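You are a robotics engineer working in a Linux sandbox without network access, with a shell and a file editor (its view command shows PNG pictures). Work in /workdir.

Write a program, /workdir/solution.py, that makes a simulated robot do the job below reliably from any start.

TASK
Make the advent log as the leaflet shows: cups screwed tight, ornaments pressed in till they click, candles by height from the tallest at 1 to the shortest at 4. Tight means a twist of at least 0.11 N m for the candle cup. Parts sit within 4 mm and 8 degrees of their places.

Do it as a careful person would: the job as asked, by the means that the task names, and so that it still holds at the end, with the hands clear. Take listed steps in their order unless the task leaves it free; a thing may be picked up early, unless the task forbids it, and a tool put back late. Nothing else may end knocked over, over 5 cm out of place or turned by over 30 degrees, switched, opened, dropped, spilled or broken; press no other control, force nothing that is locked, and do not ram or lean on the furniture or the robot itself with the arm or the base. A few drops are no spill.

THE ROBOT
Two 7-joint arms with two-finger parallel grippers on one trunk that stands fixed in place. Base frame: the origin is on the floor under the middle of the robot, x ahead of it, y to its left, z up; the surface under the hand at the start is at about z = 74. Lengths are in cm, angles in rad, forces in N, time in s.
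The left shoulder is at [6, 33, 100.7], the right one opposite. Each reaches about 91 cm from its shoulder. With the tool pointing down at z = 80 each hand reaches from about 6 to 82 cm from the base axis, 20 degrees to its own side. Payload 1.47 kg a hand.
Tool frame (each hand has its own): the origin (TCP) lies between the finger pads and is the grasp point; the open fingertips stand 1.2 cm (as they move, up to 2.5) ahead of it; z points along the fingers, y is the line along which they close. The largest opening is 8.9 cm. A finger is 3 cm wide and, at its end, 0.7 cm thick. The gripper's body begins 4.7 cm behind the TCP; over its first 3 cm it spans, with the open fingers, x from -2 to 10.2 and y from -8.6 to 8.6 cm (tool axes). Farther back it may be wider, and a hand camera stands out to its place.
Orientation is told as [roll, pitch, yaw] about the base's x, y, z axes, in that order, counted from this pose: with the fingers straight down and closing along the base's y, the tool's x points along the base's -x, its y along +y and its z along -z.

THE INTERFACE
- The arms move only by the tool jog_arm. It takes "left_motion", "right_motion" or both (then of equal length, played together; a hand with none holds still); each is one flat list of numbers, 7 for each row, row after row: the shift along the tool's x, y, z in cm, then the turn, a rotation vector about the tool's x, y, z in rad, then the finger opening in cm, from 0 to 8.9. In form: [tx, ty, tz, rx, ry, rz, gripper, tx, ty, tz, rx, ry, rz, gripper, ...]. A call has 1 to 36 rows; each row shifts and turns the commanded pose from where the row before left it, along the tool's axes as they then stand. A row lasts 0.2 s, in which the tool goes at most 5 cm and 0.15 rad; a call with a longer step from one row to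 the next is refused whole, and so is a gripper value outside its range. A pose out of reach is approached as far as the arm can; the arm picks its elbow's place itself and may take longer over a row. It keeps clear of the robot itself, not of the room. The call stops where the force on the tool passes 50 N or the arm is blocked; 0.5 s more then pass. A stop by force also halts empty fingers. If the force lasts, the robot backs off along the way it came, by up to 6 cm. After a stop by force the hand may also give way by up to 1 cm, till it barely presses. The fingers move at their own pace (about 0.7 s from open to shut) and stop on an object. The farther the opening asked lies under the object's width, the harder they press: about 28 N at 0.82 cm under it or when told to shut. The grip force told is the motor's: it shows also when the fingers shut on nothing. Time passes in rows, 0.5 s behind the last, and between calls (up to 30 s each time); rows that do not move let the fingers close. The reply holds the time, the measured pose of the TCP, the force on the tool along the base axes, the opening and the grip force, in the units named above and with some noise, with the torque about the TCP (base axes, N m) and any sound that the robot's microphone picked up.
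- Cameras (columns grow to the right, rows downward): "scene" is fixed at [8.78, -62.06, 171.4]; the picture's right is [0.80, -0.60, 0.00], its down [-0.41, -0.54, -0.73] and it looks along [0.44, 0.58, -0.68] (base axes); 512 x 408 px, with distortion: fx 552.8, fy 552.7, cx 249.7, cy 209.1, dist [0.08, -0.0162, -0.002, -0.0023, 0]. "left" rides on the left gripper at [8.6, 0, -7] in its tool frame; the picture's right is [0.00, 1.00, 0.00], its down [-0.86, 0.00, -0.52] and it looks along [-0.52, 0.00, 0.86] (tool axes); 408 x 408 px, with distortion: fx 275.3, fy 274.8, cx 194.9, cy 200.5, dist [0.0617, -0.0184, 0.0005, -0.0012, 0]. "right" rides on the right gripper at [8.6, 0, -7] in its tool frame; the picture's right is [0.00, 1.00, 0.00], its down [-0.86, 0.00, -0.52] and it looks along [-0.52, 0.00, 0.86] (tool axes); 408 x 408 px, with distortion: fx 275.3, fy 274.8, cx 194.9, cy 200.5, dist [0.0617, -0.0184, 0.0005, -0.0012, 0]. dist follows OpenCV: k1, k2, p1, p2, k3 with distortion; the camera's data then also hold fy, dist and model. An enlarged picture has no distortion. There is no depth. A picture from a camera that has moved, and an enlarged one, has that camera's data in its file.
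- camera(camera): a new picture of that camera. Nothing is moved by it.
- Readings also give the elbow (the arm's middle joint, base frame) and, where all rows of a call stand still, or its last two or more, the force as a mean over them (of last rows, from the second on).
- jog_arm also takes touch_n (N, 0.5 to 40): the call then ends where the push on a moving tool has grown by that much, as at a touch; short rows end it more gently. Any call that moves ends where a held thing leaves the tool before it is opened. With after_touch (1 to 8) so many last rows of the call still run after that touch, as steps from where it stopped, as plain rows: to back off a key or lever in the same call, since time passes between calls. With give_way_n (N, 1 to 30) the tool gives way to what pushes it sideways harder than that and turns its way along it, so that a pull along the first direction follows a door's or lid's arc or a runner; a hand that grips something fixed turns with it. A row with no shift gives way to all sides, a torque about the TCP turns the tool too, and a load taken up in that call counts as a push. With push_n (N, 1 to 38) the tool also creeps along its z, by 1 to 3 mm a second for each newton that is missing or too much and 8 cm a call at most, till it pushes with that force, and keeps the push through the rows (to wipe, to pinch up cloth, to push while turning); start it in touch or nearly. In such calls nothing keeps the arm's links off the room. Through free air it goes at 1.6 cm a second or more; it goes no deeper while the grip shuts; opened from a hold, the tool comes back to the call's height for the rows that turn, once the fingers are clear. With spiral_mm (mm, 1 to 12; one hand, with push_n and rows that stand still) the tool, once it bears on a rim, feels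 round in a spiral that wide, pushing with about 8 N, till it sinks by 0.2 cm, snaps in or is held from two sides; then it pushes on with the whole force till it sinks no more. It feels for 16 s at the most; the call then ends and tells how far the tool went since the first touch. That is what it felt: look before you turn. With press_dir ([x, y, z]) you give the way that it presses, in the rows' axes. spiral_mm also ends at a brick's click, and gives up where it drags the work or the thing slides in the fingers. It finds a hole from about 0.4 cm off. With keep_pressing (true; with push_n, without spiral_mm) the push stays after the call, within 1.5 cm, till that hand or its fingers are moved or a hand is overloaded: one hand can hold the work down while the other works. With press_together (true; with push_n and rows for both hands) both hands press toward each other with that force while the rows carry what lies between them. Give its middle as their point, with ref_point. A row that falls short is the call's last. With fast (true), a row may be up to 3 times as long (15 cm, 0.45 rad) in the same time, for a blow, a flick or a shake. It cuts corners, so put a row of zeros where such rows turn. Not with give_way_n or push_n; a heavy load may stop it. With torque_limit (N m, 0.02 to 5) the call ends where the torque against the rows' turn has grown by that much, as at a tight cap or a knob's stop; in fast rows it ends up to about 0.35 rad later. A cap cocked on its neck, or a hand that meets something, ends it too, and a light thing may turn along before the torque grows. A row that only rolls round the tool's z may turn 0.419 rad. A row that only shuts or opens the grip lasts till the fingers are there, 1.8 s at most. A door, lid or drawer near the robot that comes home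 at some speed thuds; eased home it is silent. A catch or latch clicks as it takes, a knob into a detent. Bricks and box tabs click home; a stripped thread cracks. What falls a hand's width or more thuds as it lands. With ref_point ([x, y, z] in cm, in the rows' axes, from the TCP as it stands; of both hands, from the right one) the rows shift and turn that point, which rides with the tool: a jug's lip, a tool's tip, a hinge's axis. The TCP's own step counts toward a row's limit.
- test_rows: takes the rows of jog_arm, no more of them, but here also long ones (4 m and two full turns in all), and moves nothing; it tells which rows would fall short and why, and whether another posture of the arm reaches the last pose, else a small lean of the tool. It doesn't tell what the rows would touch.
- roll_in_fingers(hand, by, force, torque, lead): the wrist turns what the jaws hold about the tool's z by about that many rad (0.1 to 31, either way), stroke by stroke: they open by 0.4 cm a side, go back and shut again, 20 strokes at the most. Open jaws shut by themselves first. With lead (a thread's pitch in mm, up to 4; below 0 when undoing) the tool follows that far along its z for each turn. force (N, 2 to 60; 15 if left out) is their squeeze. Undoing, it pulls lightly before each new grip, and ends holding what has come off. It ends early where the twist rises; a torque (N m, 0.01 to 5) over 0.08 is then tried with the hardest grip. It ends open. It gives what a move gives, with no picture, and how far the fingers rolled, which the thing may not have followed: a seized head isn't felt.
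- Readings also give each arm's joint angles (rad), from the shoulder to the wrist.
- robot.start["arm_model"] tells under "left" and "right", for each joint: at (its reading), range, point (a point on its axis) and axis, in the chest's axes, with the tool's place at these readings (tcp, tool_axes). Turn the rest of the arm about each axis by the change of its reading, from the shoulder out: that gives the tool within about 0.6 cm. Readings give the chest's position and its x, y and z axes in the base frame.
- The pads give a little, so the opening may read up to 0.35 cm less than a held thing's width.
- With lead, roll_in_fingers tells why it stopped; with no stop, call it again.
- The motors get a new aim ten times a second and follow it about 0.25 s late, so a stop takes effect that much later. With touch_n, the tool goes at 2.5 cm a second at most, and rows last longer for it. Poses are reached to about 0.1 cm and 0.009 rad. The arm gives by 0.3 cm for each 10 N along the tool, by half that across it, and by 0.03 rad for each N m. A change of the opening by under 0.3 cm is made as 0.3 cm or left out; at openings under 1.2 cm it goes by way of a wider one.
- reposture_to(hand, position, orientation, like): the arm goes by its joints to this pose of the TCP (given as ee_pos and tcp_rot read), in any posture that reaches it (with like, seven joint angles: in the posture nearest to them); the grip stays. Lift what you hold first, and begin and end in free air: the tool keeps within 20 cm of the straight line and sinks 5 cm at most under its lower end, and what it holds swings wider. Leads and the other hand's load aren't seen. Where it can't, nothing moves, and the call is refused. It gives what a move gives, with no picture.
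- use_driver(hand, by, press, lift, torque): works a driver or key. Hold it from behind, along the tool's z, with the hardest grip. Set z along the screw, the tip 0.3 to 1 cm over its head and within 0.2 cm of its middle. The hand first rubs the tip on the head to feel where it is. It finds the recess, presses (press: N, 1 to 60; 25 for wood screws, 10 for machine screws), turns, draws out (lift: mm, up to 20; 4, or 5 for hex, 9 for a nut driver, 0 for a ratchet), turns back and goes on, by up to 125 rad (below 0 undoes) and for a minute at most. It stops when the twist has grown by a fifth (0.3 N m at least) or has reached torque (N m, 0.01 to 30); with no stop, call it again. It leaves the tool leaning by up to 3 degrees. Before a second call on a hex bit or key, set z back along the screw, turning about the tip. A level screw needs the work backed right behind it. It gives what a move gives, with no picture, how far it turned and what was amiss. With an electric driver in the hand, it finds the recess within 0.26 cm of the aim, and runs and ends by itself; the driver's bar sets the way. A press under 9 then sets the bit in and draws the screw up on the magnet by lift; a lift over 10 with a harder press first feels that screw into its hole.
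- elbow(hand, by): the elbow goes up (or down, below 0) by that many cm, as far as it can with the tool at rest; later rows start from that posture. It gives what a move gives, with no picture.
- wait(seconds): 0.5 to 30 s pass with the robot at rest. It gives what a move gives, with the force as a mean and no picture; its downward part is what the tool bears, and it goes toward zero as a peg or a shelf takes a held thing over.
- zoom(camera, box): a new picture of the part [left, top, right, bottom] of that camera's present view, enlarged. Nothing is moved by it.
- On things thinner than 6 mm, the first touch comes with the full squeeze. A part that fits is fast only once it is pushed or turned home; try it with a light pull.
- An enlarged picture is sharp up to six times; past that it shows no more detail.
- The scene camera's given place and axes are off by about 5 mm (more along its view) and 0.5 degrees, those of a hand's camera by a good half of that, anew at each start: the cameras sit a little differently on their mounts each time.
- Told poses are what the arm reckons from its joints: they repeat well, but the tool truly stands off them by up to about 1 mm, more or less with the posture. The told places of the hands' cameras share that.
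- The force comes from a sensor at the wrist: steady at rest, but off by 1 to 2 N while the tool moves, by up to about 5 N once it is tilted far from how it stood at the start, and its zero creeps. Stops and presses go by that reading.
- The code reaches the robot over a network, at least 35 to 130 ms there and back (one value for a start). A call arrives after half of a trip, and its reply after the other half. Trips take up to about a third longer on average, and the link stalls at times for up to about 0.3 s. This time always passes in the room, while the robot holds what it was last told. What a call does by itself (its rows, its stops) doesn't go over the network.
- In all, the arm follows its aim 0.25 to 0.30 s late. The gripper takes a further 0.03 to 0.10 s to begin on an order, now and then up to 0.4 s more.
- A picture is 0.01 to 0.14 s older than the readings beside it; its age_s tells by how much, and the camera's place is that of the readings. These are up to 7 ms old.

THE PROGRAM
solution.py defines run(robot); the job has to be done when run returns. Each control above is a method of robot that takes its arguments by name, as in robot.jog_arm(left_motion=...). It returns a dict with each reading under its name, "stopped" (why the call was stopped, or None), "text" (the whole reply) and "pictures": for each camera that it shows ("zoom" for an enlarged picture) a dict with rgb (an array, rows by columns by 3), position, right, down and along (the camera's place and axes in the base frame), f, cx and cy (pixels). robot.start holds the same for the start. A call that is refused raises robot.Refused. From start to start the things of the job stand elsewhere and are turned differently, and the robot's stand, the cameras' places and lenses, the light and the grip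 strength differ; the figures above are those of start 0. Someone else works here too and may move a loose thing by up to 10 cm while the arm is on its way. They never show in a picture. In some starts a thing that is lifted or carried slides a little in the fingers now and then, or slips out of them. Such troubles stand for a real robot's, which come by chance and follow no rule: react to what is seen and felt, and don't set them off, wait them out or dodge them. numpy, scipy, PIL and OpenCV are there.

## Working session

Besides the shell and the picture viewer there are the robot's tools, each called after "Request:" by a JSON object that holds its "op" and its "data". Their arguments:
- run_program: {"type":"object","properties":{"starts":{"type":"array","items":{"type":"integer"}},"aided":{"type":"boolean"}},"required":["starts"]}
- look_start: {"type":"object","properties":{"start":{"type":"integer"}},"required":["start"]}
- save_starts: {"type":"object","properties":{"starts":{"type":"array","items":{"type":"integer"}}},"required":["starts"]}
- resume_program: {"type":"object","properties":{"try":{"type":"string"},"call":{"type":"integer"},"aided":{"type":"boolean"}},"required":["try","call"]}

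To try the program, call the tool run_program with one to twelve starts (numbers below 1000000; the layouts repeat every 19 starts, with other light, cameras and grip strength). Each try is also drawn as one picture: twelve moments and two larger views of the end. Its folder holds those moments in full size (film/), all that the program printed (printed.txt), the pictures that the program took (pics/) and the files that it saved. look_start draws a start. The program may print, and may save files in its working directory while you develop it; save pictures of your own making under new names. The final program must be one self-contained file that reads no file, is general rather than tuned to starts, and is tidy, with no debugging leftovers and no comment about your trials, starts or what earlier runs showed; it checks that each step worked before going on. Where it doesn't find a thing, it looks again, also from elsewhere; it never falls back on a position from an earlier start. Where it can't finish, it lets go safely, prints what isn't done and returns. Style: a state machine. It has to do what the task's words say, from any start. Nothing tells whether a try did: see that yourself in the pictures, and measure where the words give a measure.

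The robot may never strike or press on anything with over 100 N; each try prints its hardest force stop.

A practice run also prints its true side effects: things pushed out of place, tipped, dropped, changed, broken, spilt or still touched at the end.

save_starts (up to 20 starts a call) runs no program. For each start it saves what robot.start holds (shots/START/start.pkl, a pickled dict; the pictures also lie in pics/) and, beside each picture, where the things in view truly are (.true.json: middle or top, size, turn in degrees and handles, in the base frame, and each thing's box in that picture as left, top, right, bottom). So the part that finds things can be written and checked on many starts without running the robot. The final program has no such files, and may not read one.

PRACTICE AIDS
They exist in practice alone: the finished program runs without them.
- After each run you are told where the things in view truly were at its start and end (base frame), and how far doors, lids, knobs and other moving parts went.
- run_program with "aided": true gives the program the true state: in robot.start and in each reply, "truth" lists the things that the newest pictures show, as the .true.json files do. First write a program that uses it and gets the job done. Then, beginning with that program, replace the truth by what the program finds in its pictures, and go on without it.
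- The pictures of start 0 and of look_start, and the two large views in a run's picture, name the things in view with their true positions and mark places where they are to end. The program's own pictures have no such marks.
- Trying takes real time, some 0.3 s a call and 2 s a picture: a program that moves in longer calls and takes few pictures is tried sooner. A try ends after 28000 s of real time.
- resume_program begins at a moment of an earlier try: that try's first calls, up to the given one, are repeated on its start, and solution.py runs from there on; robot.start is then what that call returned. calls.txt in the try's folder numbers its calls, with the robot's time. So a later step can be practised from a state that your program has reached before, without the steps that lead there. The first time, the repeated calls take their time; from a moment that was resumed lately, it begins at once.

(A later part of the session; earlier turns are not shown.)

```bash
cd /workdir && echo == 216; grep -B14 -A2 "!! " runs/019_start216/dbg.txt | cut -c1-220; echo; grep -n "^NUDGE\|!!\|PLAN\|^SURVEY\|^    cone" runs/019_start215/dbg.txt | cut -c1-170
```

```text
== 216
      #477 692 rep l  [36.1, 32.96, 121.46] [ -0. -24. -20.] F [0.8, -0.8, -0.9] Tz 0.0 w 4.39 ('q', array([-0.23, -0.79,  0.04,  2.1 ,  0.24,  1.48,  2.61]))  
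  REFUSED reposture_to left [ 1.48  0.48  0.    1.87 -1.25  1.21  2.28] it found no way there; nothing moved
      #478 694 rep l  [30.08, -6.89, 84.93] [  -0.   63. -178.] F [-0.2, -0.7, -0.8] Tz 0.04 w 4.39 ('q', array([ 1.4 ,  0.27,  0.04,  2.35, -1.4 ,  1.12,  2.55]))  
  REFUSED reposture_to left [ 1.48  0.7   0.    1.82 -1.32  1.16  2.45] it found no way there; nothing moved
  REFUSED reposture_to left [ 1.48  0.48  0.    1.87 -1.25  1.21  2.28] it found no way there; nothing moved
      #479 696 rep l  [30.08, -6.88, 94.94] [   0.   63. -178.] F [0.4, -0.6, -0.9] Tz 0.03 w 4.39 ('q', array([ 1.38,  0.02,  0.07,  2.35, -1.27,  1.18,  2.29]))  
  REFUSED reposture_to left [ 1.48  0.7   0.    1.82 -1.32  1.16  2.45] it found no way there; nothing moved
  REFUSED reposture_to left [ 1.48  0.48  0.    1.87 -1.25  1.21  2.28] it found no way there; nothing moved
      #480 697 rep l  [30.15, -6.86, 105.01] [   0.   62. -178.] F [0.7, -0.7, -1.0] Tz 0.05 w 4.39 ('q', array([ 1.37, -0.15,  0.09,  2.27, -1.17,  1.26,  2.03]))  
  REFUSED reposture_to left [ 1.48  0.7   0.    1.82 -1.32  1.16  2.45] it found no way there; nothing moved
  REFUSED reposture_to left [ 1.48  0.48  0.    1.87 -1.25  1.21  2.28] it found no way there; nothing moved
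      #481 699 rep l  [30.2, -6.89, 114.95] [   0.   63. -178.] F [0.4, -0.4, -0.9] Tz 0.01 w 4.39 ('q', array([ 1.35, -0.23,  0.12,  2.09, -1.1 ,  1.37,  1.8 ]))  
  REFUSED reposture_to left [ 1.48  0.7   0.    1.82 -1.32  1.16  2.45] it found no way there; nothing moved
  REFUSED reposture_to left [ 1.4   0.4   0.    1.86 -1.21  1.25  2.18] it found no way there; nothing moved
  !! approach Trouble('no free way for the left arm')
RECOVER t=699 cpu=39
SURVEY t=699 cpu=39
--
  REFUSED reposture_to left [ 1.07 -0.05  0.    2.38 -1.28  1.34  2.31] it found no way there; nothing moved
      #543 769 rep l  [36.75, -19.45, 94.42] [ -0. -39.   2.] F [1.0, -1.1, -1.0] Tz 0.07 w 2.81 ('q', array([ 1.21,  0.36,  0.03,  1.78, -0.84,  0.96, -1.38]))  
  REFUSED reposture_to left [ 1.05  0.25  0.    2.39 -1.38  1.26  2.61] it found no way there; nothing moved
  REFUSED reposture_to left [ 1.07 -0.05  0.    2.38 -1.28  1.34  2.31] it found no way there; nothing moved
  REFUSED reposture_to left [-0.12 -0.96  0.    2.65  0.21  1.09  2.61] it found no way there; nothing moved
  REFUSED reposture_to left [ 1.25  0.17  0.    2.4  -1.35  1.28  2.54] it found no way there; nothing moved
  REFUSED reposture_to left [ 1.05  0.17  0.    2.4  -1.35  1.28  2.31] it found no way there; nothing moved
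  REFUSED reposture_to left [ 1.21  0.31  0.    1.93 -1.18  1.47  2.25] it found no way there; nothing moved
      #544 772 rep l  [36.74, -6.46, 99.37] [  0. -39.   2.] F [1.1, -0.6, -1.2] Tz 0.03 w 2.81 ('q', array([ 1.11, -0.09,  0.02,  2.21, -0.83,  0.9 , -1.48]))  
  REFUSED reposture_to left [ 1.05  0.34  0.    2.37 -1.4   1.24  2.68] it found no way there; nothing moved
  REFUSED reposture_to left [ 1.06  0.06  0.    2.4  -1.32  1.3   2.43] it found no way there; nothing moved
  REFUSED reposture_to left [ 1.08 -0.17  0.    2.32 -1.24  1.41  2.13] it found no way there; nothing moved
      #545 773 rep l  [36.73, -6.57, 109.38] [ -0. -39.   2.] F [0.7, -0.8, -1.1] Tz 0.05 w 2.81 ('q', array([ 1.11, -0.16,  0.04,  2.03, -0.71,  1.1 , -1.68]))  
  REFUSED reposture_to left [ 1.05  0.34  0.    2.37 -1.4   1.24  2.68] it found no way there; nothing moved
  !! carry Trouble('no free way for the left arm')
RECOVER t=773 cpu=47
      #546 775 jog l {'touch_n': 12} [36.73, -6.53, 111.81] [ -0. -39.   2.] F [1.1, -0.7, -1.1] Tz 0.03 w 2.81   
--
      #612 852 rep l  [36.18, 33.02, 121.55] [  0. -24. -20.] F [0.5, -0.7, -0.9] Tz 0.01 w 4.32 ('q', array([-0.2 , -0.79,  0.02,  2.1 ,  0.22,  1.47,  2.63]))  
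  REFUSED reposture_to left [ 1.48  0.48  0.    1.86 -1.24  1.21  2.27] it found no way there; nothing moved
      #613 854 rep l  [30.22, -6.82, 84.92] [  -0.   62. -177.] F [0.4, -0.4, -0.8] Tz 0.01 w 4.32 ('q', array([ 1.4 ,  0.27,  0.04,  2.34, -1.39,  1.12,  2.54]))  
  REFUSED reposture_to left [ 1.47  0.69  0.    1.82 -1.31  1.15  2.45] it found no way there; nothing moved
  REFUSED reposture_to left [ 1.48  0.48  0.    1.86 -1.24  1.21  2.27] it found no way there; nothing moved
      #614 857 rep l  [30.17, -6.78, 94.88] [   0.   62. -177.] F [0.6, -0.6, -1.0] Tz 0.04 w 4.32 ('q', array([ 1.38,  0.02,  0.07,  2.35, -1.27,  1.18,  2.29]))  
  REFUSED reposture_to left [ 1.47  0.69  0.    1.82 -1.31  1.15  2.45] it found no way there; nothing moved
  REFUSED reposture_to left [ 1.48  0.48  0.    1.86 -1.24  1.21  2.27] it found no way there; nothing moved
      #615 858 rep l  [30.23, -6.8, 105.0] [   0.   62. -177.] F [0.8, -0.7, -0.6] Tz 0.05 w 4.32 ('q', array([ 1.36, -0.15,  0.09,  2.26, -1.16,  1.27,  2.03]))  
  REFUSED reposture_to left [ 1.47  0.69  0.    1.82 -1.31  1.15  2.45] it found no way there; nothing moved
  REFUSED reposture_to left [ 1.48  0.48  0.    1.86 -1.24  1.21  2.27] it found no way there; nothing moved
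      #616 859 rep l  [30.25, -6.73, 114.93] [   0.   62. -177.] F [0.7, -0.6, -1.1] Tz 0.05 w 4.32 ('q', array([ 1.34, -0.23,  0.12,  2.09, -1.09,  1.38,  1.8 ]))  
  REFUSED reposture_to left [ 1.47  0.69  0.    1.82 -1.31  1.15  2.45] it found no way there; nothing moved
  REFUSED reposture_to left [ 1.4   0.4   0.    1.85 -1.2   1.25  2.18] it found no way there; nothing moved
  !! approach Trouble('no free way for the left arm')
RECOVER t=859 cpu=57
SURVEY t=859 cpu=57

1:SURVEY t=0 cpu=0
27:    cone [ 78.38 -29.69  75.5 ] 84
30:    cone [ 83.18 -43.41  75.36] 107
32:  PLAN cup [60. 13. 77.] 0 left -> SLOT [58.9 -2.9 78.8] lean 0 w 2.9 hold [0.  0.  3.3] cost 0.5 = 0.5 0.0 0.0
110:  PLAN cup [ 68. -31.  77.] 0 right -> SLOT [ 59.8 -12.2  78.8] lean 0 w 2.9 hold [0.  0.  3.3] cost 0.5 = 0.5 0.0 0.0
192:  PLAN cup [ 78. -25.  75.] 0 right -> SLOT [68.2 -1.9 78.8] lean 14 w 2.9 hold [0.46 0.   4.54] cost 3.5 = 1.8 1.6 0.1
350:  PLAN cup [60. 26. 77.] 0 left -> SLOT [ 69.1 -11.3  78.8] lean 22 w 2.9 hold [0.49 0.   3.91] cost 2.0 = 1.2 0.2 0.5
359:  !! grasp Trouble('the cup was not caught well')
363:SURVEY t=524 cpu=26
390:    cone [ 78.4  -29.7   75.43] 111
394:    cone [ 83.14 -43.41  75.41] 110
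396:  PLAN cup [66. 23. 77.] 0 left -> SLOT [ 69.1 -11.2  78.8] lean 22 w 2.9 hold [0.49 0.   3.91] cost 2.0 = 1.2 0.2 0.5
495:  PLAN cone [ 83. -43.  75.] 105 right -> lie [ 44.  -17.4  76.1] lean 115 w 2.88 hold [1.81 0.   1.65] cost 5.8 = 3.8 1.9 0.0
519:  PLAN cone [ 44. -20.  75.] 107 right -> SLOT [63.2  0.6 77.9] lean 75 w 2.88 hold [1.93 0.   3.02] cost 7.9 = 3.5 1.2 3.1
568:NUDGE t=802 cpu=42
569:  !! nudge Trouble('no way to take the cone')
571:SURVEY t=802 cpu=45
593:    cone [63.19  0.67 80.4 ] 0
600:    cone [ 78.39 -29.7   75.45] 113
608:NUDGE t=861 cpu=54
618:SURVEY t=881 cpu=57
640:    cone [63.16  0.66 80.4 ] 0
647:    cone [ 80.7  -27.05  75.36] 107
656:  PLAN cone [ 81. -27.  75.] 103 right -> lie [ 42.1 -21.9  76.1] lean 103 w 2.88 hold [1.88 0.   1.76] cost 5.9 = 4.1 1.5 0.2
680:  PLAN cone [ 44. -21.  75.] 88 right -> SLOT [ 64.8 -14.8  77.9] lean 69 w 2.88 hold [1.76 0.   3.5 ] cost 6.9 = 3.6 0.8 2.3
727:  PLAN toadstool [ 66. -25.  78.] 0 right -> SLOT [56.2 -7.9 77.9] lean 0 w 3.28 hold [0.   0.   4.19] cost 0.6 = 0.6 0.0 0.0
781:  PLAN toadstool [ 59. -37.  78.] 0 right -> SLOT [71.7 -6.3 77.9] lean 7 w 3.28 hold [0.18 0.   4.68] cost 1.1 = 1.1 0.0 0.0
838:  PLAN star [ 72. -31.  83.] 0 right -> SLOT [64.  -7.  77.9] lean 0 w 0.79 hold [0.   0.   9.68] cost 1.0 = 0.9 0.0 0.0
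879:  PLAN shortest candle [64. 18. 77.] 0 left -> SLOT [ 59.8 -12.2  79.7] lean 7 w 1.97 hold [0.24 0.   4.96] cost 2.4 = 2.0 0.0 0.4
922:  PLAN short candle [77. 26. 78.] 0 left -> SLOT [ 69.1 -11.2  79.7] lean 22 w 1.97 hold [0.55 0.   5.77] cost 2.1 = 1.4 0.2 0.5
969:  PLAN tall candle [72. 13. 79.] 0 left -> SLOT [68.2 -1.9 79.7] lean 14 w 1.97 hold [0.36 0.   8.34] cost 1.4 = 1.2 0.1 0.1
1020:  PLAN tallest candle [71. 19. 81.] 0 left -> SLOT [58.9 -2.8 79.7] lean 14 w 1.97 hold [ 0.36  0.   10.84] cost 1.4 = 1.2 0.1 0.1
```

```bash
cd /workdir; ls; wc -l src/*; cat build.sh
```

```text
__pycache__
build.sh
dbg.py
dev.py
devlib.py
dlib.py
ds.py
e1.py
e2.py
e3.py
ed.py
exp.py
hl.py
kin.py
lg.sh
lw.py
mont.py
pics
runs
shots
solution.py
src
src_019_backup
start0
sv.py
t1.py
t10.py
t11.py
t12.py
t13.py
t14.py
t15.py
t16.py
t17.py
t18.py
t19.py
t2.py
t20.py
t21.py
t22.py
t23.py
t24.py
t25.py
t26.py
t27.py
t28.py
t29.py
t3.py
t30.py
t31.py
t32.py
t33.py
t34.py
t35.py
t4.py
t5.py
t6.py
t7.py
t8.py
t9.py
v
x1.py
x2.py
x3.py
   138 src/a_head.py
    87 src/b_parts.py
   105 src/c_view.py
   287 src/d_scene.py
   339 src/e_find.py
   235 src/f_arm.py
   461 src/g_plan.py
   169 src/h_bench.py
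   360 src/i_job.py
  2181 total
#!/bin/sh
cd /workdir; cat src/*.py > solution.py
[ "$1" = dev ] && cat dbg.py $2 >> solution.py
python3 -m py_compile solution.py && wc -l solution.py
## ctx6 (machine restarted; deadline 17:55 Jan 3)
TODO list of ctx5 written. sv.py runs/016_start* = real-survey dataset test (all OK). Run 017 (aided 0,4,10,11,6,18): start 0 completed. lg.sh output is LONG - always grep/head.
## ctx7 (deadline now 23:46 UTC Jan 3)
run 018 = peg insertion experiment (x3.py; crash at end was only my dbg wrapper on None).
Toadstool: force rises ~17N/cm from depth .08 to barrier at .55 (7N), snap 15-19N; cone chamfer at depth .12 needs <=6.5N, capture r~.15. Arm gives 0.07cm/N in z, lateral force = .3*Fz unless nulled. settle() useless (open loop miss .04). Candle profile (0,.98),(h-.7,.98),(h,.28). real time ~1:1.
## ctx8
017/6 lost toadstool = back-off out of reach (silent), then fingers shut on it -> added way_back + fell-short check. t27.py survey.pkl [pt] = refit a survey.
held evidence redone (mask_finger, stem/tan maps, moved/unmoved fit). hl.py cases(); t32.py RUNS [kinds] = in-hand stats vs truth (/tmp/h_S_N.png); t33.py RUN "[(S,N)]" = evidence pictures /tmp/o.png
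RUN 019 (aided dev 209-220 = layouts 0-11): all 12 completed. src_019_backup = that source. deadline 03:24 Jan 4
```

```bash
cd /workdir; cat src/a_head.py src/b_parts.py src/c_view.py src/d_scene.py
```

```text
"""Builds the advent log that the leaflet shows, with two arms and their hand cameras.

The job is a state machine (class Job, at the end). Lengths are in cm, angles in rad, forces in N.
"""
import functools
import itertools
import math
from dataclasses import dataclass, field, replace

import cv2
import numpy as np
from scipy.ndimage import uniform_filter
from scipy.optimize import least_squares
from scipy.sparse.csgraph import dijkstra
from scipy.spatial.distance import cdist
from scipy.spatial.transform import Rotation

cv2.setNumThreads(1)

HANDS = ('left', 'right')
SIDE = {'left': 1, 'right': -1}
UP = np.array([0.0, 0.0, 1.0])

TABLE = 74.0
WORK_AREA = np.array([[28.0, -56.0], [90.0, 56.0]])
BOARD_SIZE = np.array([18.0, 20.0, 1.6])
SHEET_WIDTH, SHEET_LENGTH, SHEET_LEAN, STAND_DEPTH = 42.0, 29.7, math.radians(27), 19.3

# The log's own frame lies in its top face; x points to the hole between the numbers 1 and 2.
LOG_RADIUS, LOG_HEIGHT, STUD_HEIGHT, PEG_LENGTH = 10.8, 4.5, 0.8, 1.1
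LOG_TOP = TABLE + LOG_HEIGHT
CUP_FLOOR, CUP_RIM, THREAD_LENGTH, THREAD_LEAD = 1.2, 2.8, 0.3, 0.1
STUDS = [(4.7, 4.7), (4.7, -4.7), (-4.7, -4.7), (-4.7, 4.7)]
HOLES = {'cone': [(7.78, 0.0), (-7.78, 0.0)], 'toadstool': [(0.0, 7.78), (0.0, -7.78)], 'star': [(0.0, 0.0)]}
DIGITS = [
    [(3.16, 7.49), (5.05, 7.49), (4.59, 7.93)],
    [(4.59, -7.02), (4.97, -7.2), (5.08, -7.59), (4.95, -7.95), (4.53, -8.06), (4.17, -7.88), (3.16, -7.02),
     (3.16, -8.16)],
    [(-4.77, -7.02), (-5.03, -7.38), (-5.03, -7.8), (-4.74, -8.11), (-4.35, -8.11), (-4.09, -7.9), (-4.02, -7.54),
     (-3.91, -7.9), (-3.6, -8.06), (-3.29, -7.88), (-3.16, -7.46), (-3.34, -7.1)],
    [(-5.05, 7.25), (-3.19, 7.25), (-4.51, 8.19), (-4.51, 6.87)],
]


# ---------------------------------------------------------------- geometry

def unit(v):
    return v / np.maximum(np.linalg.norm(v, axis=-1, keepdims=True), 1e-9)


def turn(rotvec):
    return Rotation.from_rotvec(rotvec).as_matrix()


def rotvec_of(matrix):
    return Rotation.from_matrix(matrix).as_rotvec()


def angle_between(a, b):
    return np.arccos(np.clip(np.sum(a * b, axis=-1), -1, 1))


def leaning(tilt, heading, spin=0.0):
    """Axes whose z leans by tilt from the vertical toward heading."""
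    return Rotation.from_euler('ZYZ', [heading, tilt, spin]).as_matrix()


def grid(*axes):
    return np.stack(np.meshgrid(*axes, indexing='ij'), -1).reshape(-1, len(axes))


def span(half, step):
    return np.arange(-round(half / step), round(half / step) + 1) * step


def ramp(x, zero, one):
    return np.clip((x - zero) / (one - zero), 0, 1)


@dataclass
class Pose:
    p: np.ndarray
    R: np.ndarray

    def __matmul__(self, other):
        return Pose(self.p + self.R @ other.p, self.R @ other.R)

    def __call__(self, points):
        return np.asarray(points, float) @ self.R.T + self.p

    @property
    def axis(self):
        return self.R[:, 2]

    def inverse(self):
        return Pose(-self.R.T @ self.p, self.R.T)

    def shifted(self, by):
        return Pose(self.p + by, self.R)

    def turned(self, rotvec, about):
        R = turn(rotvec)
        return Pose(about + R @ (self.p - about), R @ self.R)


def flat(x, y, z, yaw=0.0):
    return Pose(np.array([x, y, z], float), turn(UP * yaw))


def yaw_of(pose):
    return math.atan2(pose.R[1, 0], pose.R[0, 0])


@dataclass
class Solid:
    """A box (three half sizes) or a cylinder along z (radius, half length)."""
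    pose: Pose
    half: tuple

    def distance(self, points):
        local = (points - self.pose.p) @ self.pose.R
        if len(self.half) == 2:
            local = np.stack([np.hypot(local[..., 0], local[..., 1]), local[..., 2]], -1)
        out = np.abs(local) - self.half
        return np.linalg.norm(np.maximum(out, 0), axis=-1) + np.minimum(out.max(-1), 0)

    def moved(self, pose):
        return Solid(pose @ self.pose, self.half)


def rod(z0, z1, radius):
    return Solid(flat(0, 0, (z0 + z1) / 2), (radius, (z1 - z0) / 2))


def lathe(*profile):
    """Corners of a round body from (height, radius) pairs."""
    a = np.linspace(0, 2 * np.pi, 24, endpoint=False)
    return np.vstack([np.c_[r * np.cos(a), r * np.sin(a), np.full(24, z)] for z, r in profile])


# ---------------------------------------------------------------- the parts

@dataclass(eq=False)
class Kind:
    """A part's shape. Its z runs from its foot to its head."""
    name: str
    colour: str
    pieces: list        # (colour, corners of a convex piece)
    solids: list        # what the hand has to keep clear of
    body: float         # height of the middle of what shows its colour
    lying: float        # tilt at which it rests on its side
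    loose: float = 1.0  # how deep its peg goes into the log before it has to be pressed

    @property
    def family(self):
        return self.name.split()[-1]

    @property
    def corners(self):
        return np.vstack([corners for _, corners in self.pieces])

    @property
    def length(self):
        return self.corners[:, 2].max()


def star_points(middle, outer, inner, thickness):
    for k in range(5):
        a = (k + np.array([0, -0.5, 0, 0.5])) * 2 * np.pi / 5
        r = np.array([0, inner, outer, inner])
        yield 'brass', np.vstack([np.c_[r * np.sin(a), np.full(4, y), middle + r * np.cos(a)]
                                  for y in (-thickness / 2, thickness / 2)])


def candle(name, height):
    return Kind(name + ' candle', 'red', [('red', lathe((0, 0.98), (height - 0.7, 0.98), (height, 0.28)))],
                [rod(0, height - 0.2, 1.0)], height / 2, math.pi / 2)


PEG = ('peg', lathe((0, 0.2), (0.12, 0.28), (PEG_LENGTH, 0.28)))
CUP = Kind('cup', 'brass',
           [('brass', lathe((0, 1.33), (0.8, 1.33))), ('brass', lathe((0.8, 1.19), (2.4, 1.2))),
            ('brass', lathe((2.4, 1.2), (2.74, 1.46), (2.8, 1.46)))],
           [rod(0, 2.4, 1.35), rod(2.4, 2.8, 1.5)], 1.4, math.radians(86))
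CONE = Kind('cone', 'brown',
            [PEG, ('brown', lathe((1.15, 0.75), (1.6, 1.3), (2.3, 1.41), (3.2, 1.32), (4.4, 0.96), (5.47, 0.28)))],
            [rod(0, 1.1, 0.3), rod(1.1, 4.0, 1.45), rod(4.0, 5.5, 1.0)], 3.0, math.radians(105))
TOADSTOOL = Kind('toadstool', 'red',
                 [PEG, ('pale', lathe((1.1, 0.77), (1.6, 0.8), (3.05, 0.58))),
                  ('red', lathe((3.05, 1.63), (3.4, 1.6), (3.95, 1.37), (4.45, 0.88), (4.7, 0.25)))],
                 [rod(0, 1.1, 0.3), rod(1.1, 3.0, 0.8), rod(3.0, 4.0, 1.65), rod(4.0, 4.7, 1.2)], 3.7,
                 math.radians(99), 0.55)
STAR = Kind('star', 'brass',
            [PEG, ('brass', lathe((1.1, 0.77), (2.25, 0.77), (2.6, 0.28))), ('brass', lathe((2.6, 0.27), (7.5, 0.27))),
             *star_points(8.33, 2.56, 1.17, 0.78)],
            [rod(0, 7.5, 0.3), rod(1.1, 2.4, 0.8), Solid(Pose(8.33 * UP, turn([np.pi / 2, 0, 0])), (2.5, 0.4))],
            8.33, math.radians(93))
CANDLES = [candle('tallest', 12.5), candle('tall', 10.0), candle('short', 7.5), candle('shortest', 5.0)]
KIT = [CUP] * 4 + [CONE] * 2 + [TOADSTOOL] * 2 + [STAR] + CANDLES


@dataclass(eq=False)
class Part:
    kind: Kind
    pose: Pose
    views: list = field(default_factory=list)

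    @property
    def middle(self):
        return self.pose(UP * self.kind.body)

    @property
    def tilt(self):
        return angle_between(self.pose.axis, UP)

    @property
    def solids(self):
        return [solid.moved(self.pose) for solid in self.kind.solids]

    @property
    def frame(self):
        """Its pose; for a round part, spun so that y is level."""
        if self.kind is STAR:
            return self.pose
        return Pose(self.pose.p, leaning(self.tilt, math.atan2(self.pose.axis[1], self.pose.axis[0])))


# ---------------------------------------------------------------- pictures

@dataclass(eq=False)
class Camera:
    """What is learnt about one camera: its colour cast and how it sits on its mount."""
    white: np.ndarray = None
    mount: Pose = field(default_factory=lambda: flat(0, 0, 0))

    def balance(self, pictures):
        """Takes the table, the greyest large surface, as white."""
        pixels = np.vstack([rgb[::4, ::4].reshape(-1, 3) for rgb in pictures]).astype(np.float32)
        grey = (np.ptp(pixels, axis=1) < 0.3 * pixels.max(1)) & (pixels.min(1) > 70)
        table = np.median(pixels[grey], 0)
        self.white = table / table.mean()


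def colour_maps(rgb, white, blur):
    """How much each pixel looks like each material, from 0 to 1."""
    r, g, b = cv2.split(cv2.GaussianBlur(rgb.astype(np.float32), (0, 0), blur) / white)
    yellow, orange = (g - b) / (r + 8), (r - g) / (r + 8)
    glint = ramp(yellow - 1.6 * orange, -0.02, 0.04) * ramp(yellow, 0.13, 0.19) * ramp(r, 25, 45)
    brass = np.maximum(ramp(yellow, 0.29, 0.37), glint)
    red = ramp(orange, 0.38, 0.52) * ramp(yellow, 0.25, 0.15)
    brown = ramp(r - 150 * orange, 110, 85) * ramp(orange, 0.1, 0.18) * ramp(orange - yellow, 0.015, 0.06) * (1 - red)
    wood = ramp(yellow, 0.11, 0.17) * ramp(r, 60, 90) * (1 - brass) * (1 - brown)
    pale = ramp(r - b, 6, 16) * ramp(yellow, 0.17, 0.11) * ramp(r, 95, 125) * ramp(orange, 0.2, 0.12)
    black = ramp(r, 65, 45) * ramp(orange, 0.17, 0.09)
    stem = ramp(yellow, 0.045, 0.075) * ramp(yellow, 0.2, 0.17) * ramp(orange, 0.2, 0.16) * ramp(r, 45, 65)
    tan = ramp(yellow, 0.14, 0.2) * ramp(r, 35, 50) * (1 - brass)
    return {'brass': brass, 'red': red, 'brown': brown, 'wood': wood, 'pale': pale, 'black': black, 'stem': stem,
            'tan': tan}


class View:
    """An undistorted picture, with the place it was taken from."""

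    def __init__(self, picture, camera, robot_balls):
        u, _, vt = np.linalg.svd(np.array([picture['right'], picture['down'], picture['along']]).T)
        self.told = Pose(np.array(picture['position'], float), u @ vt)
        self.camera = camera
        self.rgb = np.ascontiguousarray(picture['rgb'])
        self.size = np.array(self.rgb.shape[1::-1])
        self.f, self.centre = picture['f'], np.array([picture['cx'], picture['cy']])
        self.robot_balls = robot_balls
        self.evidence = {}

    @property
    def pose(self):
        return self.told @ self.camera.mount

    def project(self, points, pose=None):
        pose = pose or self.pose
        local = (points - pose.p) @ pose.R
        return local[..., :2] / np.maximum(local[..., 2:], 0.5) * self.f + self.centre

    def scale(self, point):
        """Pixels for each cm at that point."""
        pose = self.pose
        return self.f / max((point - pose.p) @ pose.axis, 0.5)

    def shows(self, point, margin=0.0):
        uv, rim = self.project(point), margin * self.scale(point)
        return (point - self.pose.p) @ self.pose.axis > 3 and np.all((uv > -rim) & (uv < self.size + rim))

    def sample(self, image, uv, outside):
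        """The image at a table of pixels."""
        return cv2.remap(image, np.clip(uv, -9, 9999).astype(np.float32), None, cv2.INTER_LINEAR, borderValue=outside)

    def on_plane(self, image, plane, half, step):
        """The image as it lies in the x-y plane of a pose, rows along y and columns along x."""
        pose = self.pose
        half = np.round(np.broadcast_to(half, 2) / step).astype(int)
        corner = plane([-half[0] * step, -half[1] * step, 0])
        lens = np.array([[self.f, 0, self.centre[0]], [0, self.f, self.centre[1]], [0, 0, 1]])
        matrix = lens @ pose.R.T @ np.c_[plane.R[:, :2] * step, corner - pose.p]
        out = cv2.warpPerspective(image, matrix, tuple(2 * half + 1), flags=cv2.INTER_LINEAR | cv2.WARP_INVERSE_MAP)
        x, y = np.arange(2 * half[0] + 1), np.arange(2 * half[1] + 1)[:, None]
        out[matrix[2, 0] * x + matrix[2, 1] * y + matrix[2, 2] < 1] = 0
        return out

    def paint(self, mask, corners, value=1, grow=0):
        hull = cv2.convexHull(np.clip(self.project(corners), -5000, 5000).astype(np.float32))
        hull = np.round(hull * 16).astype(np.int32)
        cv2.fillConvexPoly(mask, hull, value, shift=4)
        if grow:
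            cv2.polylines(mask, [hull], True, value, 2 * grow, shift=4)

    def blank(self):
        return np.zeros(self.rgb.shape[:2], np.uint8)

    def robot_mask(self, within=np.inf):
        """Where the robot may be in the picture, as far as it is within that distance."""
        mask, pose = self.blank(), self.pose
        for ball in self.robot_balls:
            if ball[3] + 1 < (ball[:3] - pose.p) @ pose.axis < within:
                centre = self.project(ball[:3], pose)
                radius = (ball[3] + 0.3) * self.scale(ball[:3]) / (unit(ball[:3] - pose.p) @ pose.axis)
                if np.abs(centre).max() < 20000:
                    cv2.circle(mask, (int(centre[0]), int(centre[1])), int(radius), 1, -1)
        return mask

    def colours(self, blur=0.8):
        return colour_maps(self.rgb, self.camera.white, blur)


# ---------------------------------------------------------------- finding the log, the boards and the leaflet

MARK_STEP = 0.05
LOG_MARKS = [np.array([hole]) for holes in HOLES.values() for hole in holes] + [np.array(d) for d in DIGITS]


def draw_marks(marks, middle, half, step, yaw=0.0):
    """A picture of holes and digits as they lie on the log, round that middle."""
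    n = round(half / step)
    image = np.zeros((2 * n + 1, 2 * n + 1), np.uint8)
    for mark in marks:
        points = np.round((((mark - middle) @ turn(UP * yaw)[:2, :2].T) / step + n) * 16).astype(np.int32)
        if len(mark) == 1:
            cv2.circle(image, points[0].tolist(), round(0.3 / step * 16), 255, -1, cv2.LINE_AA, 4)
        else:
            cv2.polylines(image, [points], False, 255, max(1, round(0.2 / step)), cv2.LINE_AA, 4)
    return cv2.GaussianBlur(image.astype(np.float32) / 255, (0, 0), 1.2)


def dark_marks(view, plane, half, step):
    """Small dark things on a bright ground, as they lie in that plane."""
    image = view.on_plane(view.rgb[..., 0].astype(np.float32), plane, half, step)
    n = round(0.5 / step) * 2 + 1
    ground = cv2.morphologyEx(image, cv2.MORPH_CLOSE, np.ones((n, n), np.uint8))
    return ramp(1 - image / (ground + 1), 0.2, 0.7) * ramp(ground, 70, 110)


def area_plane(z):
    return flat(*WORK_AREA.mean(0), z), np.ptp(WORK_AREA, axis=0) / 2


def area_point(index, step):
    """x and y of a (row, column) in a picture of the work area."""
    return WORK_AREA[0] + np.array(index)[::-1] * step


def gather(views, images, z, step):
    """The mean of what the views show over the work area at height z."""
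    plane, half = area_plane(z)
    total = sum(view.on_plane(image, plane, half, step) for view, image in zip(views, images))
    return total[..., :-1] / (total[..., -1:] + 0.5)


def peak(image):
    return np.unravel_index(np.argmax(image), image.shape)


def wood_and_bark(view):
    maps, seen = view.colours(), 1 - view.robot_mask().astype(np.float32)
    return np.dstack([maps['wood'], np.maximum(maps['brown'], maps['black']), np.ones_like(seen)]) * seen[..., None]


def find_log(views):
    """Rough poses that the log may have: a wooden disc in a ring of bark, turned as its holes and digits tell."""
    step = 0.5
    seen = gather(views, map(wood_and_bark, views), LOG_TOP, step)
    r = np.hypot(*np.meshgrid(span(12, step), span(12, step)))
    disc, ring = (r < LOG_RADIUS - 1).astype(np.float32), (abs(r - LOG_RADIUS + 0.2) < 0.4).astype(np.float32)
    score = (cv2.filter2D(seen[..., 0], -1, disc / disc.sum(), borderType=cv2.BORDER_CONSTANT)
             + cv2.filter2D(seen[..., 1] - seen[..., 0], -1, ring / ring.sum(), borderType=cv2.BORDER_CONSTANT))
    plane, step, turns = flat(*area_point(peak(score), step), LOG_TOP), 0.1, np.radians(np.arange(0, 360, 3))
    inside = np.hypot(*np.meshgrid(span(11.8, step), span(11.8, step))) < LOG_RADIUS - 0.8
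    marks = sorted((dark_marks(view, plane, 11.8, step) * inside for view in views if view.shows(plane.p, 5)),
                   key=np.sum)[-6:]
    if score.max() < 0.4 or not marks:
        return []
    seen = cv2.GaussianBlur(np.mean(marks, 0), (0, 0), 1.5)
    fits = np.array([cv2.matchTemplate(seen, draw_marks(LOG_MARKS, 0, 9.8, step, yaw), cv2.TM_CCOEFF_NORMED)
                     for yaw in turns])
    guesses = []
    for _ in range(6):
        k, row, column = peak(fits)
        guesses.append(flat(*(plane.p[:2] + np.array([column, row]) * step - 2.0), LOG_TOP, turns[k]))
        fits[np.cos(turns - turns[k]) > 0.95] = -1
    return guesses


def sight_marks(view, log, reach):
    """(place on the log, pixel) of each hole and digit seen within reach of where it should be."""
    found = []
    for mark in LOG_MARKS:
        middle = (mark.min(0) + mark.max(0)) / 2
        plane, half = log @ flat(*middle, 0), 0.6 if len(mark) == 1 else 1.25
        if not view.shows(plane.p, -half):
            continue
        fit = cv2.matchTemplate(dark_marks(view, plane, half + reach, MARK_STEP),
                                draw_marks([mark], middle, half, MARK_STEP), cv2.TM_CCOEFF_NORMED)
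        row, column = peak(fit)
        if fit[row, column] < 0.8 or not (0 < row < len(fit) - 1 and 0 < column < len(fit) - 1):
            continue
        shift = [k + (c - a) / (2 * (2 * b - a - c) + 1e-9) for k, (a, b, c) in
                 ((column, fit[row, column - 1:column + 2]), (row, fit[row - 1:row + 2, column]))]
        found.append((np.append(middle, 0), view.project(plane([*(np.array(shift) * MARK_STEP - reach), 0]))))
    return found


def fit_log(views, log, off=1.2, play=0.0):
    """The log's exact pose, off the given one by that much at most, and how many sightings agree.

    With play, the cameras' mounts are fitted too, as ones that may be off by that much."""
    def unpack(x):
        for camera, mount, change in zip(cameras, mounts, x[3:].reshape(-1, 6)):
            camera.mount = mount @ Pose(change[:3], turn(change[3:]))
        return flat(x[0], x[1], LOG_TOP, x[2])

    def misses(x):
        pose = unpack(x)
        return np.vstack([(view.project(pose(places)) - pixels) / (view.scale(log.p) * 0.03 + 0.2)
                          for view, places, pixels in sightings])

    cameras = list(dict.fromkeys(view.camera for view in views if play))
    mounts = [camera.mount for camera in cameras]
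    x = np.r_[log.p[:2], yaw_of(log), np.zeros(6 * len(cameras))]
    start, doubt = x.copy(), np.r_[off / 3, off / 3, off / 30, np.tile([play] * 3 + [play / 60] * 3, len(cameras))]
    for reach in (off, 0.4):
        sightings = [(view, *map(np.array, zip(*found))) for view in views if (found := sight_marks(view, log, reach))]
        if not sightings:
            return log, 0
        x = least_squares(lambda x: np.r_[misses(x).ravel(), (x - start) / doubt], x, x_scale=doubt, loss='soft_l1').x
        log = unpack(x)
    return log, int(np.sum(np.linalg.norm(misses(x), axis=1) < 4))


def find_shape(seen, step, weight, half, yaws):
    """Where a flat shape fits best in a picture of the work area: (score, x, y, yaw).

    weight(x, y) is positive where the shape should show and negative where it should not."""
    def kernel(yaw, x, y):
        c, s = math.cos(yaw), math.sin(yaw)
        k = weight(c * x + s * y, c * y - s * x)
        return (k / np.abs(k).sum()).astype(np.float32)

    coarse, (x, y) = cv2.blur(seen, (3, 3))[::3, ::3].copy(), np.meshgrid(*[span(half, 3 * step)] * 2)
    fits = np.array([cv2.filter2D(coarse, -1, kernel(yaw, x, y), borderType=cv2.BORDER_CONSTANT) for yaw in yaws])
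    k, *index = peak(fits)
    x, y = np.meshgrid(*[span(half, step)] * 2)
    patch = cv2.getRectSubPix(cv2.copyMakeBorder(seen, *[len(x)] * 4, cv2.BORDER_CONSTANT), (len(x) + 8,) * 2,
                              (3 * int(index[1]) + len(x), 3 * int(index[0]) + len(x)))
    yaws = yaws[k] + np.radians(span(3, 0.5))
    fits = np.array([cv2.matchTemplate(patch, kernel(yaw, x, y), cv2.TM_CCORR) for yaw in yaws])
    k, *shift = peak(fits)
    return fits.max(), *area_point(3 * np.array(index) + shift - 4, step), yaws[k]


def log_corners(log):
    return log(lathe((-LOG_HEIGHT, LOG_RADIUS + 0.2), (0, LOG_RADIUS + 0.2)))


def surface_evidence(view, log):
    """For board and for paper: +1 where it shows, -1 where the ground shows, 0 where something hides it."""
    maps, hidden = view.colours(), view.robot_mask()
    view.paint(hidden, log_corners(log))
    seen = (1 - hidden) * np.clip(1 - maps['brass'] - maps['red'] - maps['black'], 0, 1)
    bright = ramp(view.rgb[..., 0] / np.float32(np.median(view.rgb[::4, ::4, 0]) + 1), 0.65, 0.85)
    return np.dstack([2 * maps['wood'] * bright - 1, 2 * maps['pale'] - 1, np.ones_like(seen)]) * seen[..., None]


def find_furniture(views, log):
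    """The boards and the leaflet's stand, each as a pose on the table."""
    def board_weight(x, y):
        out = np.maximum(abs(x) - BOARD_SIZE[0] / 2, abs(y) - BOARD_SIZE[1] / 2)
        return np.clip(-out / 0.2, -1, 1) * ramp(abs(out), 2.0, 1.0)

    def sheet_weight(x, y):
        out = np.maximum(-x, abs(y) - SHEET_WIDTH / 2)
        return np.clip(-out / 0.2, -1, 1) * ramp(out, 3.0, 2.0) * (abs(x) < 1.3)

    step, boards = 0.15, []
    evidence = [surface_evidence(view, log) for view in views]
    wood = gather(views, evidence, TABLE + BOARD_SIZE[2], step)[..., 0].copy()
    for _ in range(2):
        score, x, y, yaw = find_shape(wood, step, board_weight, 16, np.radians(np.arange(0, 180, 4)))
        if score > 0.25:
            boards.append(flat(x, y, TABLE, yaw))
            corners = boards[-1](np.array([[-1, -1, 0], [1, -1, 0], [1, 1, 0], [-1, 1, 0]]) * BOARD_SIZE / 2)
            cv2.fillConvexPoly(wood, np.round((corners[:, :2] - WORK_AREA[0]) / step).astype(np.int32), -1)
    paper = gather(views, evidence, TABLE, step)[..., 1].copy()
    score, x, y, yaw = find_shape(paper, step, sheet_weight, 25, np.radians(span(12, 2)))
    return boards, flat(x, y, TABLE, yaw) if score > 0.15 else None


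def stand_solids(leaflet, half_width):
    sheet = leaflet @ Pose(np.zeros(3), turn([0, SHEET_LEAN, 0])) @ flat(1.5, 0, SHEET_LENGTH / 2)
    return [Solid(sheet, (1.9, half_width, SHEET_LENGTH / 2)),
            Solid(leaflet @ flat(STAND_DEPTH / 2, 0, 0), (STAND_DEPTH / 2, half_width, 0.3))]


NEXT_WORKPLACE = Solid(flat(75, -81, TABLE), (22, 20, 23))


@dataclass(eq=False)
class Slot:
    """A place on the log and the state of the work there."""
    name: str
    kind: Kind
    seat: Pose
    part: Part = None
    fast: bool = False
    full_pushes: int = 0

    @property
    def done(self):
        return self.part and (self.fast or self.kind in CANDLES)


def leaflet_slots():
    """All slots, in the order of the leaflet's steps."""
    slots = [Slot(f'cup {k + 1}', CUP, flat(*stud, 0)) for k, stud in enumerate(STUDS)]
    slots += [Slot(kind.name, kind, flat(*hole, -PEG_LENGTH, np.pi / 2))
              for kind in (CONE, TOADSTOOL, STAR) for hole in HOLES[kind.name]]
    return slots + [Slot(kind.name, kind, flat(*stud, CUP_FLOOR)) for kind, stud in zip(CANDLES, STUDS)]


@dataclass
class Scene:
    """Where everything was last seen."""
    log: Pose = None
    boards: list = field(default_factory=list)
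    leaflet: Pose = None
    parts: list = field(default_factory=list)
    slots: list = field(default_factory=leaflet_slots)

    @property
    def board_solids(self):
        return [Solid(board.shifted(UP * BOARD_SIZE[2] / 2), BOARD_SIZE / 2) for board in self.boards]

    @property
    def leaflet_solids(self):
        return stand_solids(self.leaflet, SHEET_WIDTH / 2 + 0.5) if self.leaflet else []

    @property
    def platforms(self):
        return [rod(-LOG_HEIGHT, 0, LOG_RADIUS).moved(self.log), *self.board_solids] if self.log else []

    def solids(self, without=None):
        parts = [solid for part in self.parts if part is not without for solid in part.solids]
        return self.platforms + self.leaflet_solids + parts + [NEXT_WORKPLACE]

    def seat(self, slot):
        return self.log @ slot.seat

    @property
    def loose_parts(self):
        return [part for part in self.parts if all(slot.part is not part for slot in self.slots)]

    @property
    def missing(self):
        kinds = list(KIT)
        for part in self.parts:
            kinds.remove(part.kind)
        return kinds

    def fits(self, slot, pose):
        """Whether a part in that pose sits in the slot."""
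        seat = self.seat(slot)
        askew = slot.kind is STAR and abs(math.sin(yaw_of(pose) - yaw_of(seat))) > math.sin(math.radians(5))
        near = np.linalg.norm((pose.p - seat.p)[:2]) < 0.7 and abs(pose.p[2] - seat.p[2]) < 0.8
        return near and angle_between(pose.axis, UP) < 0.12 and not askew

    def take_in(self, part):
        """Notes a part that sits in its slot."""
        for slot in self.slots:
            if slot.kind is part.kind and not slot.part and self.fits(slot, part.pose):
                slot.part = part

    def resting(self, kind, pose, depth):
        """Where a part comes to rest that is let go in that pose, sunk in by that depth."""
        if pose.axis[2] < 0.97:
            return pose
        rise = {'cup': THREAD_LENGTH, 'candle': CUP_FLOOR}.get(kind.family, -kind.loose) if depth else 0.0
        return flat(*pose.p[:2], self.floor_under(pose.p) + rise, yaw_of(pose))

    def move_log(self, log):
        """What stands on the log goes with it."""
        for part in self.parts:
            if self.floor_under(part.pose.p, -1.0) == LOG_TOP:
                part.pose = log @ self.log.inverse() @ part.pose
        self.log = log

    def floor_under(self, point, margin=0.0):
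        """The height of the table, a board or the log at that place, or within the margin of it."""
        x, y = point[:2]
        tops = [solid.pose.p[2] + solid.half[-1] for solid in self.platforms
                if solid.distance(np.array([x, y, solid.pose.p[2]])) < margin]
        return max(tops, default=TABLE)
```

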